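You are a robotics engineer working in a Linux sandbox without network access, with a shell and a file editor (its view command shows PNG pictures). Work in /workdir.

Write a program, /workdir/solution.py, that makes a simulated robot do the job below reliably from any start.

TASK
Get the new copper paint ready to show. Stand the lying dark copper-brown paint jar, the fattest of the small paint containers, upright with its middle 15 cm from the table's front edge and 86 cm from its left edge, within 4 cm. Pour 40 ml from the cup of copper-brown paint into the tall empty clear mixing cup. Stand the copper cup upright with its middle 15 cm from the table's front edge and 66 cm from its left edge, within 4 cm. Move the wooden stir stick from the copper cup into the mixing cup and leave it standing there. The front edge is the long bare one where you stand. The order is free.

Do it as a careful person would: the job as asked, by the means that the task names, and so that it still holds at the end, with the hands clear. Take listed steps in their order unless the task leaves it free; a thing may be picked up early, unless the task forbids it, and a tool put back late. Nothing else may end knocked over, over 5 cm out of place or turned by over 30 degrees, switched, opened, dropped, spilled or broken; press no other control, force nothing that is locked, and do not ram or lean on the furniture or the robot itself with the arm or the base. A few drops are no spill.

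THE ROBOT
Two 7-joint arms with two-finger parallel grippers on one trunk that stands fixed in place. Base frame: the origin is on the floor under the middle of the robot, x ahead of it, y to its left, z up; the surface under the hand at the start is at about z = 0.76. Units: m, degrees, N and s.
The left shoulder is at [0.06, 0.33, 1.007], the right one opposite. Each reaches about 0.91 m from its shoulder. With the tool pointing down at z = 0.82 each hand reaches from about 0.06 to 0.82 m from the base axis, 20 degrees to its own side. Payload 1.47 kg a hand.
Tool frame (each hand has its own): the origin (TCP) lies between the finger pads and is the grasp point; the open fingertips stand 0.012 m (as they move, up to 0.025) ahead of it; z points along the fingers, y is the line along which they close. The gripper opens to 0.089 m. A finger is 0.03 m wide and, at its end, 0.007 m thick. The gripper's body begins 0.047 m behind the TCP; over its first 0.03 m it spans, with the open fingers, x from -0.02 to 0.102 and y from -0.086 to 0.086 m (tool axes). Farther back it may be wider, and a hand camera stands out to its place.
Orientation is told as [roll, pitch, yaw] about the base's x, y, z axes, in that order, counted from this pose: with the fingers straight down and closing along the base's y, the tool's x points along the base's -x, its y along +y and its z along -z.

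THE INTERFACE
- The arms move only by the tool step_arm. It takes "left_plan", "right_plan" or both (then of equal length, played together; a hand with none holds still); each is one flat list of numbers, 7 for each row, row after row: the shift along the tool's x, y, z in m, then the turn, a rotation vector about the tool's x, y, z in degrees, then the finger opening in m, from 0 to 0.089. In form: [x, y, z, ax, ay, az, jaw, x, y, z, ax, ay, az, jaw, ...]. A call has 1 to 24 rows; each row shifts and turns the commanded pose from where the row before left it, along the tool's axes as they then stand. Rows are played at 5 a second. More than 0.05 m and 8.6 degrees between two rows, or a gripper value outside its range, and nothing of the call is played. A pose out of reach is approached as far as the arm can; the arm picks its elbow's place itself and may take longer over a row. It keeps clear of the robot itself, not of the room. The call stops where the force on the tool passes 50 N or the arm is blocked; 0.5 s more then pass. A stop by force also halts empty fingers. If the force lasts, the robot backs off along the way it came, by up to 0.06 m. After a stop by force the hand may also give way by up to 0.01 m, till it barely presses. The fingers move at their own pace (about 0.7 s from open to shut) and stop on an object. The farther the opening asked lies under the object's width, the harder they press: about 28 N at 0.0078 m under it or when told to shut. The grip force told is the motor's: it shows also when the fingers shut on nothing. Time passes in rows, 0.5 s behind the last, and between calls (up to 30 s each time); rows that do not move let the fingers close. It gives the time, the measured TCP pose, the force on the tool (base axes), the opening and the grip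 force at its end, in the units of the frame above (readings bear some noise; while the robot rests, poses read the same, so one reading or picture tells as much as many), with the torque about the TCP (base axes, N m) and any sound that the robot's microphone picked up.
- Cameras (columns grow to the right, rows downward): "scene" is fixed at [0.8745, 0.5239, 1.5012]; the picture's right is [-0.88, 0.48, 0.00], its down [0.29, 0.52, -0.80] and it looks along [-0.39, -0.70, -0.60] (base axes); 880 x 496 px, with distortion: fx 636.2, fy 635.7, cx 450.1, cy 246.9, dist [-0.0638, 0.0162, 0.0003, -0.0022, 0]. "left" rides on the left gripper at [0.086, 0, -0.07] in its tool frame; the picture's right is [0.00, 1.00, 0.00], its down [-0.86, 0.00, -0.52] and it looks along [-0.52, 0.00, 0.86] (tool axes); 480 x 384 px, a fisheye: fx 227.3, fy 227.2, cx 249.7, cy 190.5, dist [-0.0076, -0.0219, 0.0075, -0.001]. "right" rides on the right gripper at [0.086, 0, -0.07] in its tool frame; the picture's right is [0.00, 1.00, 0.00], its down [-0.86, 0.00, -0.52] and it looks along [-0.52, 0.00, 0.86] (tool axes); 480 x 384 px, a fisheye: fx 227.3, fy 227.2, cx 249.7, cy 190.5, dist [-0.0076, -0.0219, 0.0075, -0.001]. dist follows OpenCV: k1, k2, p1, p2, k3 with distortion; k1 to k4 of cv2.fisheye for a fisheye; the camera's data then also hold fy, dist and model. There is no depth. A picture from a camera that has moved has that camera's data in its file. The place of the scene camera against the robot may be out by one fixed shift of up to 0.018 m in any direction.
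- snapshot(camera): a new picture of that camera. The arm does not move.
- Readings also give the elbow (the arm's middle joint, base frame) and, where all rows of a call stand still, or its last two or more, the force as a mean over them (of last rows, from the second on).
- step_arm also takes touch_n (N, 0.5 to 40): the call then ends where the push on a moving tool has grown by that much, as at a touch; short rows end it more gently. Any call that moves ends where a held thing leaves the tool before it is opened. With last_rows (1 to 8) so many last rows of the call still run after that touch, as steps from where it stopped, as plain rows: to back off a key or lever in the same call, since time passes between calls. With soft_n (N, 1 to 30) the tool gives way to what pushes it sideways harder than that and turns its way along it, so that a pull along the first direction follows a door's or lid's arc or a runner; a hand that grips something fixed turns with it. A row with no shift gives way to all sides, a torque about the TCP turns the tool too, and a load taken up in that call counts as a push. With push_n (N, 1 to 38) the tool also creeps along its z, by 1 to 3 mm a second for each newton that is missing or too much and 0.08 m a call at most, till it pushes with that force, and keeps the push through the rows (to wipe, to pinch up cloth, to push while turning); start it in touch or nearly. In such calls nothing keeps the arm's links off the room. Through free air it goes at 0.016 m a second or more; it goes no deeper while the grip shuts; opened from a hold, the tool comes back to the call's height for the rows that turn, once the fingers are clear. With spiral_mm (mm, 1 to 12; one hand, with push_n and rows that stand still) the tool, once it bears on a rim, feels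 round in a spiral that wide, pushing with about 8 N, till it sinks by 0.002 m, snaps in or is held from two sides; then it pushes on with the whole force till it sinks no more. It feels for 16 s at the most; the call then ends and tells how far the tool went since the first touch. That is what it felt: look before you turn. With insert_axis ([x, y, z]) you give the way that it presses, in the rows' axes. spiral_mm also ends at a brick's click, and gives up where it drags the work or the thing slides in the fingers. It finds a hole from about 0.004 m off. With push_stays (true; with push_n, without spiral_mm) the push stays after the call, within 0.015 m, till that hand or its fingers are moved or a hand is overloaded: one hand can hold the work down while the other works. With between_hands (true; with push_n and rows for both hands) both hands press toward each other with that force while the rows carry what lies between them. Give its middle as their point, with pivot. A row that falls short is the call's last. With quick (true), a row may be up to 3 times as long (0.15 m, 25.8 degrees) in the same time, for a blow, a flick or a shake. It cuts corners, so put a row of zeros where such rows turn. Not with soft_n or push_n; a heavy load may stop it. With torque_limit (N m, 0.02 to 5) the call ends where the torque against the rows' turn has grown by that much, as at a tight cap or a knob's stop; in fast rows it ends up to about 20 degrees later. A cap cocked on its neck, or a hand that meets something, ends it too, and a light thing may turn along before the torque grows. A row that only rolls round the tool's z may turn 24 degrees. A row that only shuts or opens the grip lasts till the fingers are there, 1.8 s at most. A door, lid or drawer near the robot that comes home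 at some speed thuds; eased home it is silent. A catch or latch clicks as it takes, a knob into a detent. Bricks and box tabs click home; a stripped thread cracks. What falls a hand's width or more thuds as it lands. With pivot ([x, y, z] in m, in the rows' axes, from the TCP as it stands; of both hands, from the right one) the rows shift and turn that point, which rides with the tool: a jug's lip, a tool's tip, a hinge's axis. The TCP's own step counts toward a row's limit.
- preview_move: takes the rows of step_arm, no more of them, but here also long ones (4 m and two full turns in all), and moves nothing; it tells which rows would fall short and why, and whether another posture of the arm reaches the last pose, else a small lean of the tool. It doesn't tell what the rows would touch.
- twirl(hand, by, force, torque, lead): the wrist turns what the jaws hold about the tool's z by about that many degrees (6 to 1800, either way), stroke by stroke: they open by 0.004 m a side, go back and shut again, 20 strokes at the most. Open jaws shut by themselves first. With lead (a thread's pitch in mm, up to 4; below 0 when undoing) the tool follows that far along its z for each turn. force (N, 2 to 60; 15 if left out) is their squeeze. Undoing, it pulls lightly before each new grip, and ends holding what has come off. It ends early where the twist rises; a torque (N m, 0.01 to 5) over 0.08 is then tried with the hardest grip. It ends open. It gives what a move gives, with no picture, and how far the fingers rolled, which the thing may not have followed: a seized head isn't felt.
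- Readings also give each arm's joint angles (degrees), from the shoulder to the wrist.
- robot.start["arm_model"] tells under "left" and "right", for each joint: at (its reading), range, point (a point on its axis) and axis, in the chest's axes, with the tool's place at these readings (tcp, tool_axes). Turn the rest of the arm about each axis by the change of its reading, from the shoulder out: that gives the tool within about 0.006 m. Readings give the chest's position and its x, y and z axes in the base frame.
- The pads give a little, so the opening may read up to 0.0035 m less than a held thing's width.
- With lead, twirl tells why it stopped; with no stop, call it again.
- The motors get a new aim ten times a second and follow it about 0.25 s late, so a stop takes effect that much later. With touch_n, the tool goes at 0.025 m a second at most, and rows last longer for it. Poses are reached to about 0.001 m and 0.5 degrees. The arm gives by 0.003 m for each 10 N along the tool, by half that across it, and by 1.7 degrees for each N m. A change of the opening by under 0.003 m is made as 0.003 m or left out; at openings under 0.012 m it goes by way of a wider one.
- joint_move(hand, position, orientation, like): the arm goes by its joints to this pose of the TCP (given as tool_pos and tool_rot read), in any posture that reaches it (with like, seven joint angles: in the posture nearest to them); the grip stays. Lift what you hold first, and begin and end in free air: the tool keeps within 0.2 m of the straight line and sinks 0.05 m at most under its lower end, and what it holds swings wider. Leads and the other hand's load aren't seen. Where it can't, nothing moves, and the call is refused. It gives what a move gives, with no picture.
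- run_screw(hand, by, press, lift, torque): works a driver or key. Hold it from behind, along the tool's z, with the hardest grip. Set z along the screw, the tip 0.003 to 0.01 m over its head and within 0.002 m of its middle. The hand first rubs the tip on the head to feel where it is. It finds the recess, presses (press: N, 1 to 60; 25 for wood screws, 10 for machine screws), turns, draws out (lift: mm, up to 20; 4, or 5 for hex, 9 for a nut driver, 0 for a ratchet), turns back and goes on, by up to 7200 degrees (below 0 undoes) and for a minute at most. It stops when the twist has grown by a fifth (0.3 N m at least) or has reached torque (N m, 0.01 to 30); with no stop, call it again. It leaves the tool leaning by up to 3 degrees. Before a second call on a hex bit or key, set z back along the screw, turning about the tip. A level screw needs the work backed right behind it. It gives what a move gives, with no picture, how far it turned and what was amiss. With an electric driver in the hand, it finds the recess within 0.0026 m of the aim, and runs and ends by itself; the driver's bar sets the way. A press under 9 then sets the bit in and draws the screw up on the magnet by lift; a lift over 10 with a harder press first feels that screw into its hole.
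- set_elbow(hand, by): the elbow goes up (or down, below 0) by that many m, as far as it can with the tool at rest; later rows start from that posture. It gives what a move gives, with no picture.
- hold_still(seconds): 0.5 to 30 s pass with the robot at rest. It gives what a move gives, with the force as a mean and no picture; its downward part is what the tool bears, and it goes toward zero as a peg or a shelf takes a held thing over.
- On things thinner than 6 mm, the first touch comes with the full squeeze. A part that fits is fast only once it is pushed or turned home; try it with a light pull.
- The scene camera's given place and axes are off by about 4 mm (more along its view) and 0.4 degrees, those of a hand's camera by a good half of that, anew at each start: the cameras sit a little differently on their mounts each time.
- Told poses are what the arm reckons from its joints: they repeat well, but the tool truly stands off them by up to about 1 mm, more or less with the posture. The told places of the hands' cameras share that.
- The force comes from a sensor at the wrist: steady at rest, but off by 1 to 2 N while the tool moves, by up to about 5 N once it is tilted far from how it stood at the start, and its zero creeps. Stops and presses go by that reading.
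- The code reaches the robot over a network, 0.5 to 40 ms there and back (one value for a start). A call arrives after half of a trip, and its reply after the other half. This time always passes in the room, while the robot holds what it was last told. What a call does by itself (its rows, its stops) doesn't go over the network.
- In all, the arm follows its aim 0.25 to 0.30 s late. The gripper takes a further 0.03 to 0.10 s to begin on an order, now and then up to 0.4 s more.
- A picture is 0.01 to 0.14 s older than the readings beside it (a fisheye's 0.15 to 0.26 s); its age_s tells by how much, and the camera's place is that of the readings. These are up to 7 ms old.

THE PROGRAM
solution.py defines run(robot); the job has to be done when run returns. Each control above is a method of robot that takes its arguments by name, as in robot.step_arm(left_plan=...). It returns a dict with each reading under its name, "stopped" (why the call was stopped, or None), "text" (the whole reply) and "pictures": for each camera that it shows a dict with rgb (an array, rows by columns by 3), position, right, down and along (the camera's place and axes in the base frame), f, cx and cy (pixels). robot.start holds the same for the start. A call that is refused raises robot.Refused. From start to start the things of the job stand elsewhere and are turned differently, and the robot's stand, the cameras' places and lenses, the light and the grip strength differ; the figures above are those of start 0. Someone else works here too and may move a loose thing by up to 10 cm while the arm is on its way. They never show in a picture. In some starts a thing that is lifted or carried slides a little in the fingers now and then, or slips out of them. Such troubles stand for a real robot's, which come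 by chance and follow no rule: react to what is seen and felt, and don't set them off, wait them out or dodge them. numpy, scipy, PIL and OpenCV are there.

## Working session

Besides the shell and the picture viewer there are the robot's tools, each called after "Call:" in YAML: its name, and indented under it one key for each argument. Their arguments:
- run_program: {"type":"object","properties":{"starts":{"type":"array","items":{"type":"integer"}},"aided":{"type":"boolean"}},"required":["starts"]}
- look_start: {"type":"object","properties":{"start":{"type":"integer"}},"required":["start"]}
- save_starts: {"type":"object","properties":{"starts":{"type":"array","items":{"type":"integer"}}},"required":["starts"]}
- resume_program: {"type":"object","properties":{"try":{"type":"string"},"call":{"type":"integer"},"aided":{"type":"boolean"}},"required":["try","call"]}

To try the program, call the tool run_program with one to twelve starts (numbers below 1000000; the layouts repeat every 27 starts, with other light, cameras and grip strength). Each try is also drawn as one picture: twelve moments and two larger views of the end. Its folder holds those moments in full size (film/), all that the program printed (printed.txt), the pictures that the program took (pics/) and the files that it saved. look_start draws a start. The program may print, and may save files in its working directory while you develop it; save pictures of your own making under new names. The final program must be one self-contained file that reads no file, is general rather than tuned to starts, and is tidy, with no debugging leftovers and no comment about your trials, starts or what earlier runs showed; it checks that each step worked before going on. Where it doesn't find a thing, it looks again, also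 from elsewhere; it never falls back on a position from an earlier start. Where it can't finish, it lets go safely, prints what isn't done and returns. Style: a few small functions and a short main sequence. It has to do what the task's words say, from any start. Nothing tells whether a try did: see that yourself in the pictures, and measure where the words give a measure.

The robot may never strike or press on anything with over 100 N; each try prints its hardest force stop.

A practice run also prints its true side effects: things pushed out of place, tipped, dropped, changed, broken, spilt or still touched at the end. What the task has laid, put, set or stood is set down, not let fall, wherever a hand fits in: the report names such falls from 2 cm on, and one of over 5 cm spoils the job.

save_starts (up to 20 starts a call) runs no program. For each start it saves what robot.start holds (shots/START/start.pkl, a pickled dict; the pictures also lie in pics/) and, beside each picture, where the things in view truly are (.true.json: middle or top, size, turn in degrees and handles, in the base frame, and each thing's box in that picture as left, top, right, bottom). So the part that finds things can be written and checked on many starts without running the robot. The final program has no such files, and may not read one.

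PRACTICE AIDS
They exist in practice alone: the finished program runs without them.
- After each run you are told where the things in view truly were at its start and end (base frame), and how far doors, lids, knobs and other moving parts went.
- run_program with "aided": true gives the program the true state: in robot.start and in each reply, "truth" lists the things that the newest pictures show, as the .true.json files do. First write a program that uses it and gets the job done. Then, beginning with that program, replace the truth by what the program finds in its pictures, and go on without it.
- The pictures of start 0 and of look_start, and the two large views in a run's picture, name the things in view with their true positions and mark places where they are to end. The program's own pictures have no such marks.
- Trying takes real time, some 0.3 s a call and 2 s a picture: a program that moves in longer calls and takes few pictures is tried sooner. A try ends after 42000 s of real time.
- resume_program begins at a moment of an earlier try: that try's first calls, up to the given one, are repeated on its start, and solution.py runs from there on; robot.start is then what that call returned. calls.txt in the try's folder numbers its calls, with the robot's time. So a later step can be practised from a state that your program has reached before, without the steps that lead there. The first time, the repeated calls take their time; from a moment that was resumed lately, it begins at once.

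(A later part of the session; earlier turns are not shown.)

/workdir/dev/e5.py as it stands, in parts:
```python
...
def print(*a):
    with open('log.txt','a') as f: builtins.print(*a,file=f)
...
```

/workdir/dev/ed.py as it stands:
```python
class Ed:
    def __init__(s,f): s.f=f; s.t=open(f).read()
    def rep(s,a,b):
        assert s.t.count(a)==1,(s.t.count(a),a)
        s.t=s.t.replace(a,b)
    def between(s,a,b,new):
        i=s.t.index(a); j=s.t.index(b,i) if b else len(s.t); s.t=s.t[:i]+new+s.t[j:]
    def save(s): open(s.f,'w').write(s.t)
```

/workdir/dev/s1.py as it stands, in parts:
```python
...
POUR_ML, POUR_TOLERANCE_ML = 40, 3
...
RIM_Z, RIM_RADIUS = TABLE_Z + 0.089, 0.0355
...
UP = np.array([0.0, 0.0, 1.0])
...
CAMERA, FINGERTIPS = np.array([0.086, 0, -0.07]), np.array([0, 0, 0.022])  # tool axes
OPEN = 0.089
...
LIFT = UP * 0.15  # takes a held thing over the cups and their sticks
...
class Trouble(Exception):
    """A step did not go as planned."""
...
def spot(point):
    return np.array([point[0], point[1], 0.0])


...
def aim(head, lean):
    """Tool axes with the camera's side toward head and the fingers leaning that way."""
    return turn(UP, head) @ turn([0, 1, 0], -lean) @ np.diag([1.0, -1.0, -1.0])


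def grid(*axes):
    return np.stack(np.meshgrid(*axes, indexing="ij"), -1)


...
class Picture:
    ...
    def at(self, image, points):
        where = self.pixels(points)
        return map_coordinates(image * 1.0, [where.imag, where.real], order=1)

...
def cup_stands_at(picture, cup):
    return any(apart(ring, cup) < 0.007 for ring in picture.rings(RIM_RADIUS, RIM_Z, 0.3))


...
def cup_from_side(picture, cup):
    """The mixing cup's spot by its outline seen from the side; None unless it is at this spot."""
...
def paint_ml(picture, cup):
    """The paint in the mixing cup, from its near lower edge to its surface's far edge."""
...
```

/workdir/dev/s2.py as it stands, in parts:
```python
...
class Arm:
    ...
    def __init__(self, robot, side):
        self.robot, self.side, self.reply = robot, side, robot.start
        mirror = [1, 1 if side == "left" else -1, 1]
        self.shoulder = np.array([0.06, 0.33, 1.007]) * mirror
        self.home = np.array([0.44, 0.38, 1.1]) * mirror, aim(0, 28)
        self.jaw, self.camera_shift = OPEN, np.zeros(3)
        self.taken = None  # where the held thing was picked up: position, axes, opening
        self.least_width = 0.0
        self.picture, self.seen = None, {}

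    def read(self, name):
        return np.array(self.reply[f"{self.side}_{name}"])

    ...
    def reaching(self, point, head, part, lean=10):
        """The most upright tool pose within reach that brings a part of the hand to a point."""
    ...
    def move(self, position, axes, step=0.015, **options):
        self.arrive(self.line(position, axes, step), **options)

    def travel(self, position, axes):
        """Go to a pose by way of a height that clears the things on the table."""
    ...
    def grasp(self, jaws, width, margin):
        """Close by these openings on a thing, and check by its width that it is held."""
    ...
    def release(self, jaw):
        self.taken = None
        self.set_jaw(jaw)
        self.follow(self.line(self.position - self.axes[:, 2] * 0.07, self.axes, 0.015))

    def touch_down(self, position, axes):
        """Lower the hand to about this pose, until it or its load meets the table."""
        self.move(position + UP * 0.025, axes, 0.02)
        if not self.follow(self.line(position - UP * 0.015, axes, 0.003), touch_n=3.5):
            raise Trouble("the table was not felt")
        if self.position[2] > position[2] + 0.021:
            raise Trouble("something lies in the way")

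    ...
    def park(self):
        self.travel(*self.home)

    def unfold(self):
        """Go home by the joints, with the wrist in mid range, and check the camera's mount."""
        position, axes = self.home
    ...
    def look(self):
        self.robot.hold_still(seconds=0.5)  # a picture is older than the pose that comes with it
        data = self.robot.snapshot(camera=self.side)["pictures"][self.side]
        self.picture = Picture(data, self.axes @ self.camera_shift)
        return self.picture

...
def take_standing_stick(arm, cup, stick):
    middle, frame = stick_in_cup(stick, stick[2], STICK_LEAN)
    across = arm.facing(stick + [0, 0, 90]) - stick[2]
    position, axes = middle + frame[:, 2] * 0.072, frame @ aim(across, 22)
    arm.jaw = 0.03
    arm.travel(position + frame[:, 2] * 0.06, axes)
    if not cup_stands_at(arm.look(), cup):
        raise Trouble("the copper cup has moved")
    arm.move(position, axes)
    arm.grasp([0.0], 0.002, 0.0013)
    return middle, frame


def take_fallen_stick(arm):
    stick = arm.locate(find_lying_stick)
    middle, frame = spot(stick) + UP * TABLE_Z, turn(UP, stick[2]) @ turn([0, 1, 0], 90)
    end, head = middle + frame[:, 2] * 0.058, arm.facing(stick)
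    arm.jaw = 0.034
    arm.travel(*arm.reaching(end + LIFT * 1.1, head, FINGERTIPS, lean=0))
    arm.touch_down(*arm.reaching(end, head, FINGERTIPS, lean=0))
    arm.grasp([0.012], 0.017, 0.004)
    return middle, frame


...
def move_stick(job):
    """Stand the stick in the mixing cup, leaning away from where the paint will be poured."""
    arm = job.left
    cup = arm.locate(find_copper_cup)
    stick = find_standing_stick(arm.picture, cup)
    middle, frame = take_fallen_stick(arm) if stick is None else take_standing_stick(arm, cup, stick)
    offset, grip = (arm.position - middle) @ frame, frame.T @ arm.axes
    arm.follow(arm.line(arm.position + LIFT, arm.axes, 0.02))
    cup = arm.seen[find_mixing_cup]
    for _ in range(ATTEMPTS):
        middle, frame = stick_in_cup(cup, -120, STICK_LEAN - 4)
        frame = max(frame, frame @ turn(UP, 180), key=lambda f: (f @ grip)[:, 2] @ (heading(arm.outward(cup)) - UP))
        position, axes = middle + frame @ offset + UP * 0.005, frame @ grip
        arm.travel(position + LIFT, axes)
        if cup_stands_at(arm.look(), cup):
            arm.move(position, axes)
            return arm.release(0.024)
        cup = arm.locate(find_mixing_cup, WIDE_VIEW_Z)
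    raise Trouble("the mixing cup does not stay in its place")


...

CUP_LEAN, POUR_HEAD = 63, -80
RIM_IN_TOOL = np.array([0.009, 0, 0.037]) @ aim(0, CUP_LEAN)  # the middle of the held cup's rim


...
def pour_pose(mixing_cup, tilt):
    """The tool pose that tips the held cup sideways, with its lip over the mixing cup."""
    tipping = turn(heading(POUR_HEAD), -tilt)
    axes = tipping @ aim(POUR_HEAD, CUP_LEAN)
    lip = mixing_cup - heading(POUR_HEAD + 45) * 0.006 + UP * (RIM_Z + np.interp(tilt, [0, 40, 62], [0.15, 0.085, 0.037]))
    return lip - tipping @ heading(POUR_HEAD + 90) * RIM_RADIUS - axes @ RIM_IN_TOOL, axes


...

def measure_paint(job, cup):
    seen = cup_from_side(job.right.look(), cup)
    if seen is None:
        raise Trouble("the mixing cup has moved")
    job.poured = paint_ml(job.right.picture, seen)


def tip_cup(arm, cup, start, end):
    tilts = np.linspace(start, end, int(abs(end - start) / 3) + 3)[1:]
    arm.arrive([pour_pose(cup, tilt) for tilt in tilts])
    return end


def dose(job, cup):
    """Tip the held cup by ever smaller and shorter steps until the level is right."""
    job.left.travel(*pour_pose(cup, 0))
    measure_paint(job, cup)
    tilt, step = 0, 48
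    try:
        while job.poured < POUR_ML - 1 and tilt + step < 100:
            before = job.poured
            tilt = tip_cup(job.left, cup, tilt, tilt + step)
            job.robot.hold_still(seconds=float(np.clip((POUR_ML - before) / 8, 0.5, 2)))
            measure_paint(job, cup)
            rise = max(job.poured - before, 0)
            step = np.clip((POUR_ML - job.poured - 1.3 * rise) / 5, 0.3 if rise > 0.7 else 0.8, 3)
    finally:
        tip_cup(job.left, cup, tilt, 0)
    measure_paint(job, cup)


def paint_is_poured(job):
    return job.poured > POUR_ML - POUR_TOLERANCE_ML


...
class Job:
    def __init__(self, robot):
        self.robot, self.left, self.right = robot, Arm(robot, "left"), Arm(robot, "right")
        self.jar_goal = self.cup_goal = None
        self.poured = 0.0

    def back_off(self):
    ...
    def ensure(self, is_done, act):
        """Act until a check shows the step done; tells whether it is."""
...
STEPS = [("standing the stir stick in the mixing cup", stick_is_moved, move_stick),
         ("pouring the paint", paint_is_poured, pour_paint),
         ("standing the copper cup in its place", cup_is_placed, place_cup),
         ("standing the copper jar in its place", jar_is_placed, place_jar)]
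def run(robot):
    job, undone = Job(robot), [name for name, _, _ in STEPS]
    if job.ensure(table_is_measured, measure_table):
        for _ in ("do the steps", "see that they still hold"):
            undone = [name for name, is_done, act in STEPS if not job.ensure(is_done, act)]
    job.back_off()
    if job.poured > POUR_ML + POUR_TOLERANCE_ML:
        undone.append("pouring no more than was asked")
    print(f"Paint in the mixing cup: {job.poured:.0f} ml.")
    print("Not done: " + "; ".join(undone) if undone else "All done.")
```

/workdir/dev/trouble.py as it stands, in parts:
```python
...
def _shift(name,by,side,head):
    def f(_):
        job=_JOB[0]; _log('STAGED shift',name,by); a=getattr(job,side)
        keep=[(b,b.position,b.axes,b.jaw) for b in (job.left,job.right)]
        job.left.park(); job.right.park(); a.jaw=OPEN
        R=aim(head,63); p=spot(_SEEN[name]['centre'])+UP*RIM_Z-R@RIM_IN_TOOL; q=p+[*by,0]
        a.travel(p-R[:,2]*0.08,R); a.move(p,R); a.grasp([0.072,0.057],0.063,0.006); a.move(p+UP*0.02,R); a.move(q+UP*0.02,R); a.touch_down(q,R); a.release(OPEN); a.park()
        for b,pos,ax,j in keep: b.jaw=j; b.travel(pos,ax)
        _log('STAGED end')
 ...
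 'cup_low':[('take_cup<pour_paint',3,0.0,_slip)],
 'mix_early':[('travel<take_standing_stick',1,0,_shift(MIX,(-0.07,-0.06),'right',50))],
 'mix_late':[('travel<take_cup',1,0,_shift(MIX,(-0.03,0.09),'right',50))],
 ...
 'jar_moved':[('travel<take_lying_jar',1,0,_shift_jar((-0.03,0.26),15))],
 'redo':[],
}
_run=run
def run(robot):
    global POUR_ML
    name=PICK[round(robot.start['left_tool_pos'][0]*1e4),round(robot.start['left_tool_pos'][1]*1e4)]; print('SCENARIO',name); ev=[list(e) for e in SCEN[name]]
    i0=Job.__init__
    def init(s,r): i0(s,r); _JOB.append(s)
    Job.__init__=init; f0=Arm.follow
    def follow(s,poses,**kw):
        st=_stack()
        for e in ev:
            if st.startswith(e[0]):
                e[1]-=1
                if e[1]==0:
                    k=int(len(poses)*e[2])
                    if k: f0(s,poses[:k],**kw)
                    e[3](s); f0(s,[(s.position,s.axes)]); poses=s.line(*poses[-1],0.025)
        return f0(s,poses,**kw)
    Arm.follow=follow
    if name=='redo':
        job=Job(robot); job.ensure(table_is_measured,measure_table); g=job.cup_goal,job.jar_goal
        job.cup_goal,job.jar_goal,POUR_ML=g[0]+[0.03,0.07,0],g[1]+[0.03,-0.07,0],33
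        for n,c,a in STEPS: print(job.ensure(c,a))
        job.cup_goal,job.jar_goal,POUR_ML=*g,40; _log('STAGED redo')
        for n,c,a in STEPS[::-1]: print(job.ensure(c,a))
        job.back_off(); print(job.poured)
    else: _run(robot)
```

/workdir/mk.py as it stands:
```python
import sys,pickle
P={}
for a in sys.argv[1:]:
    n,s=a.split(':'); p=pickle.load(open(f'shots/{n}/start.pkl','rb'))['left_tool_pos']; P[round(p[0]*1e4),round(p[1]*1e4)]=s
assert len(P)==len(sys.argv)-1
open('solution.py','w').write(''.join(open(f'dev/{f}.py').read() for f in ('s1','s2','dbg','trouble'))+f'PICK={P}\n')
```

View /workdir/v/a.png

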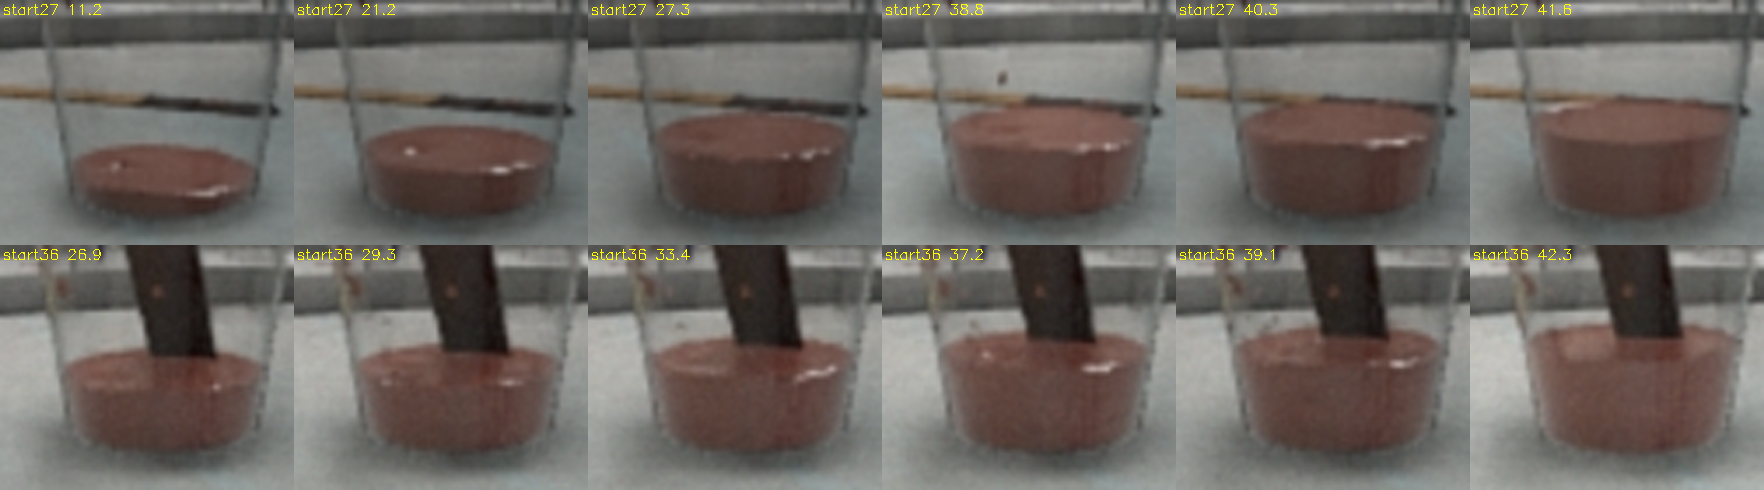

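```bash
cd /workdir; cat > /tmp/a.py <<'E'
import numpy as np
rng=np.random.default_rng(0)
def trial(fast,slow,K,stop,stall):
    k=rng.uniform(3.6,4.5); th0=rng.uniform(44,60); comp=rng.uniform(.5,1.3); st=dict(V=0,a=0)
    def go(a,d):
        for x in np.linspace(st['a'],a,max(1,int(d/.1))+1)[1:]: st['V']+=min(.01*(max(k*(x-th0)-st['V'],0)/10)**3.32,2)
        st['a']=a
    tilt,step,offs,p=0,48,[],0
    while p<stop and tilt<100:
        tilt+=step; go(tilt,.2*(int(step/3)+2)); go(tilt,.2)
        V=st['V']; lv=0 if V<6 else stall+rng.normal()*.2 if V>stall else V+rng.normal()*.8+5*(rng.random()<.02)
        go(tilt,.8+comp)
        if lv>3: offs.append(lv-K*tilt)
        p=max(lv,sorted(offs)[-2:][0]+K*tilt) if offs else lv
        step=slow if offs else fast
    go(tilt-12,.8); return st['V']
for a in [(1.5,.6,3.6,37),(2,.6,3.6,37),(1.5,.7,3.6,37),(1.5,.7,4,37),(2,.7,4,37),(1.5,.5,4,37.5)]:
    n=np.array([trial(*a,99) for _ in range(300)]); s=np.array([trial(*a,rng.uniform(12,38)) for _ in range(300)])
    print(a,'normal',np.percentile(n,[0,5,50,95,100]).round(1),'stall',np.percentile(s,[0,5,50,95,100]).round(1))
E
python /tmp/a.py
```

```text
(1.5, 0.6, 3.6, 37) normal [33.6 37.3 39.9 41.7 42.4] stall [34.4 39.3 42.4 48.2 53.7]
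(2, 0.6, 3.6, 37) normal [34.6 37.7 39.9 41.5 42.7] stall [33.7 39.1 44.1 51.6 56.6]
(1.5, 0.7, 3.6, 37) normal [35.3 38.1 40.2 42.1 43.5] stall [36.5 39.4 43.1 48.8 52.6]
(1.5, 0.7, 4, 37) normal [33.9 37.8 39.8 41.8 42.9] stall [34.4 38.6 41.4 45.8 48.3]
(2, 0.7, 4, 37) normal [34.6 37.9 40.1 42.1 43.1] stall [34.1 39.2 42.4 49.1 52.5]
(1.5, 0.5, 4, 37.5) normal [33.9 37.7 39.4 40.9 41.4] stall [33.9 38.5 41.2 47.1 50.3]
```

```bash
cd /workdir; python - <<'E'
import sys; sys.path.insert(0,'dev')
from ed import Ed
e=Ed('dev/s2.py')
e.rep('''        mirror = [1, 1 if side == "left" else -1, 1]
        self.shoulder = np.array([0.06, 0.33, 1.007]) * mirror
        self.home = np.array([0.44, 0.38, 1.1]) * mirror, aim(0, 28)
''','''        self.shoulder = np.array([0.06, 0.33 if side == "left" else -0.33, 1.007])
        self.home = np.array([0.44, 0.38 if side == "left" else -0.5, 1.1]), aim(0, 28)
''')
e.rep('''        self.travel(*self.home)
''','''        self.travel(*self.home)
        if self.read("joint angles")[5] < 0:  # a wrist that has flipped over cuts the reach
            self.unfold()
''')
e.rep('''    arm.jaw = 0.034
''','''    arm.jaw = 0.03
''')
e.rep('''    arm.grasp([0.012], 0.017, 0.004)
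''','''    arm.move(arm.position + UP * 0.0007, arm.axes)  # so that the fingertips slide freely
    arm.grasp([0.012], 0.017, 0.004)
''')
e.rep('''        if cup_stands_at(arm.look(), cup):
''','''        if stick is None or cup_stands_at(arm.look(), cup):  # a stick taken off the table hides the cup
''')
e.rep('''CUP_LEAN, POUR_HEAD = 63, -80
''','''CUP_LEAN, POUR_HEAD = 63, -80
ML_PER_DEGREE = 4  # what tipping a cup of this shape lets out, once it runs
''')
e.between('def measure_paint','def tip_cup','''def measure_paint(job, cup):
    seen = cup_from_side(job.right.look(), cup)
    if seen is None:
        raise Trouble("the mixing cup has moved")
    job.ml_by_level = paint_ml(job.right.picture, seen)
    return job.ml_by_level


''')
e.between('def dose','def paint_is_poured','''def dose(job, cup):
    """Tip the held cup steadily until enough has run; the tilt keeps count should the level lag."""
    job.left.travel(*pour_pose(cup, 0))
    before, tilt, offsets = measure_paint(job, cup), 0, []
    try:
        while job.poured < POUR_ML - 1 and tilt < 90:
            tilt = tip_cup(job.left, cup, tilt, max(48, tilt + (0.6 if offsets else 1.5)))
            if measure_paint(job, cup) > before + 2:
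                offsets.append(job.ml_by_level - ML_PER_DEGREE * tilt)
                job.ml_by_tilt = sorted(offsets)[-2:][0] + ML_PER_DEGREE * tilt  # the highest may be a splash
    finally:
        tip_cup(job.left, cup, tilt, 0)
    measure_paint(job, cup)


''')
e.rep('''        self.poured = 0.0
''','''        self.ml_by_level = self.ml_by_tilt = 0.0

    @property
    def poured(self):
        return max(self.ml_by_level, self.ml_by_tilt)
''')
e.rep('''    print(f"Paint in the mixing cup: {job.poured:.0f} ml.")
''','''    print(f"Paint in the mixing cup: {job.ml_by_level:.0f} ml by its level, {job.ml_by_tilt:.0f} ml by the tilt.")
''')
e.save()
e=Ed('dev/trouble.py')
e.rep(" 'redo':[],"," 'redo':[],'weigh':[],")
e.rep("    else: _run(robot)\n",'''    elif name=='weigh':
        import cv2
        job=Job(robot); job.ensure(table_is_measured,measure_table); job.cup_goal=job.cup_goal+[0.05,0.12,0]
        for n,c,a in STEPS[:2]: job.ensure(c,a)
        print('level',job.ml_by_level,'tilt',job.ml_by_tilt)
        job.left.park(); a=job.right; a.park(); cup=job.left.seen[find_mixing_cup]
        sc=job.jar_goal+[0.25,-0.55,0]; R=aim(20,55)
        P=lambda c,dz: spot(c)+UP*(RIM_Z+dz)-R@RIM_IN_TOOL
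        p=P(cup,0); a.travel(p-R[:,2]*0.08,R); a.move(p,R); a.grasp([0.072,0.056],0.063,0.007); a.move(p+LIFT,R,0.02)
        q=P(sc,0.018); R=aim(-10,55); a.move(np.array([0.5,sc[1]+0.22,q[2]+0.15]),R,0.025); a.move(q+LIFT,R,0.025); a.touch_down(q,R); a.release(OPEN)
        a.travel(*a.reaching(sc+[-0.12,0,1.04],0,CAMERA,lean=25)); job.robot.hold_still(seconds=2); pic=a.look()
        t=np.arange(-0.05,0.05,0.0004); g=grid(-t[50:200],-t,0.78)[:,:,0]+sc+[-0.1,0,0]
        cv2.imwrite('scale_a.png',np.dstack([pic.at(pic.data['rgb'][...,k],g) for k in(2,1,0)]).astype(np.uint8))
    else: _run(robot)
''')
e.t=e.t.replace("'right',50)","'right',25)").replace("R=aim(head,63)","R=aim(head,55 if side=='right' else 63)")
e.save()
E
python mk.py 27:stick_mid 29:stick_far 35:mix_early 37:cop_early 28:jar_moved 30:mix_right 2:weigh 7:weigh 10:weigh 22:weigh 31:weigh 33:weigh; python -c "import solution"
```

```text
(no output)
```

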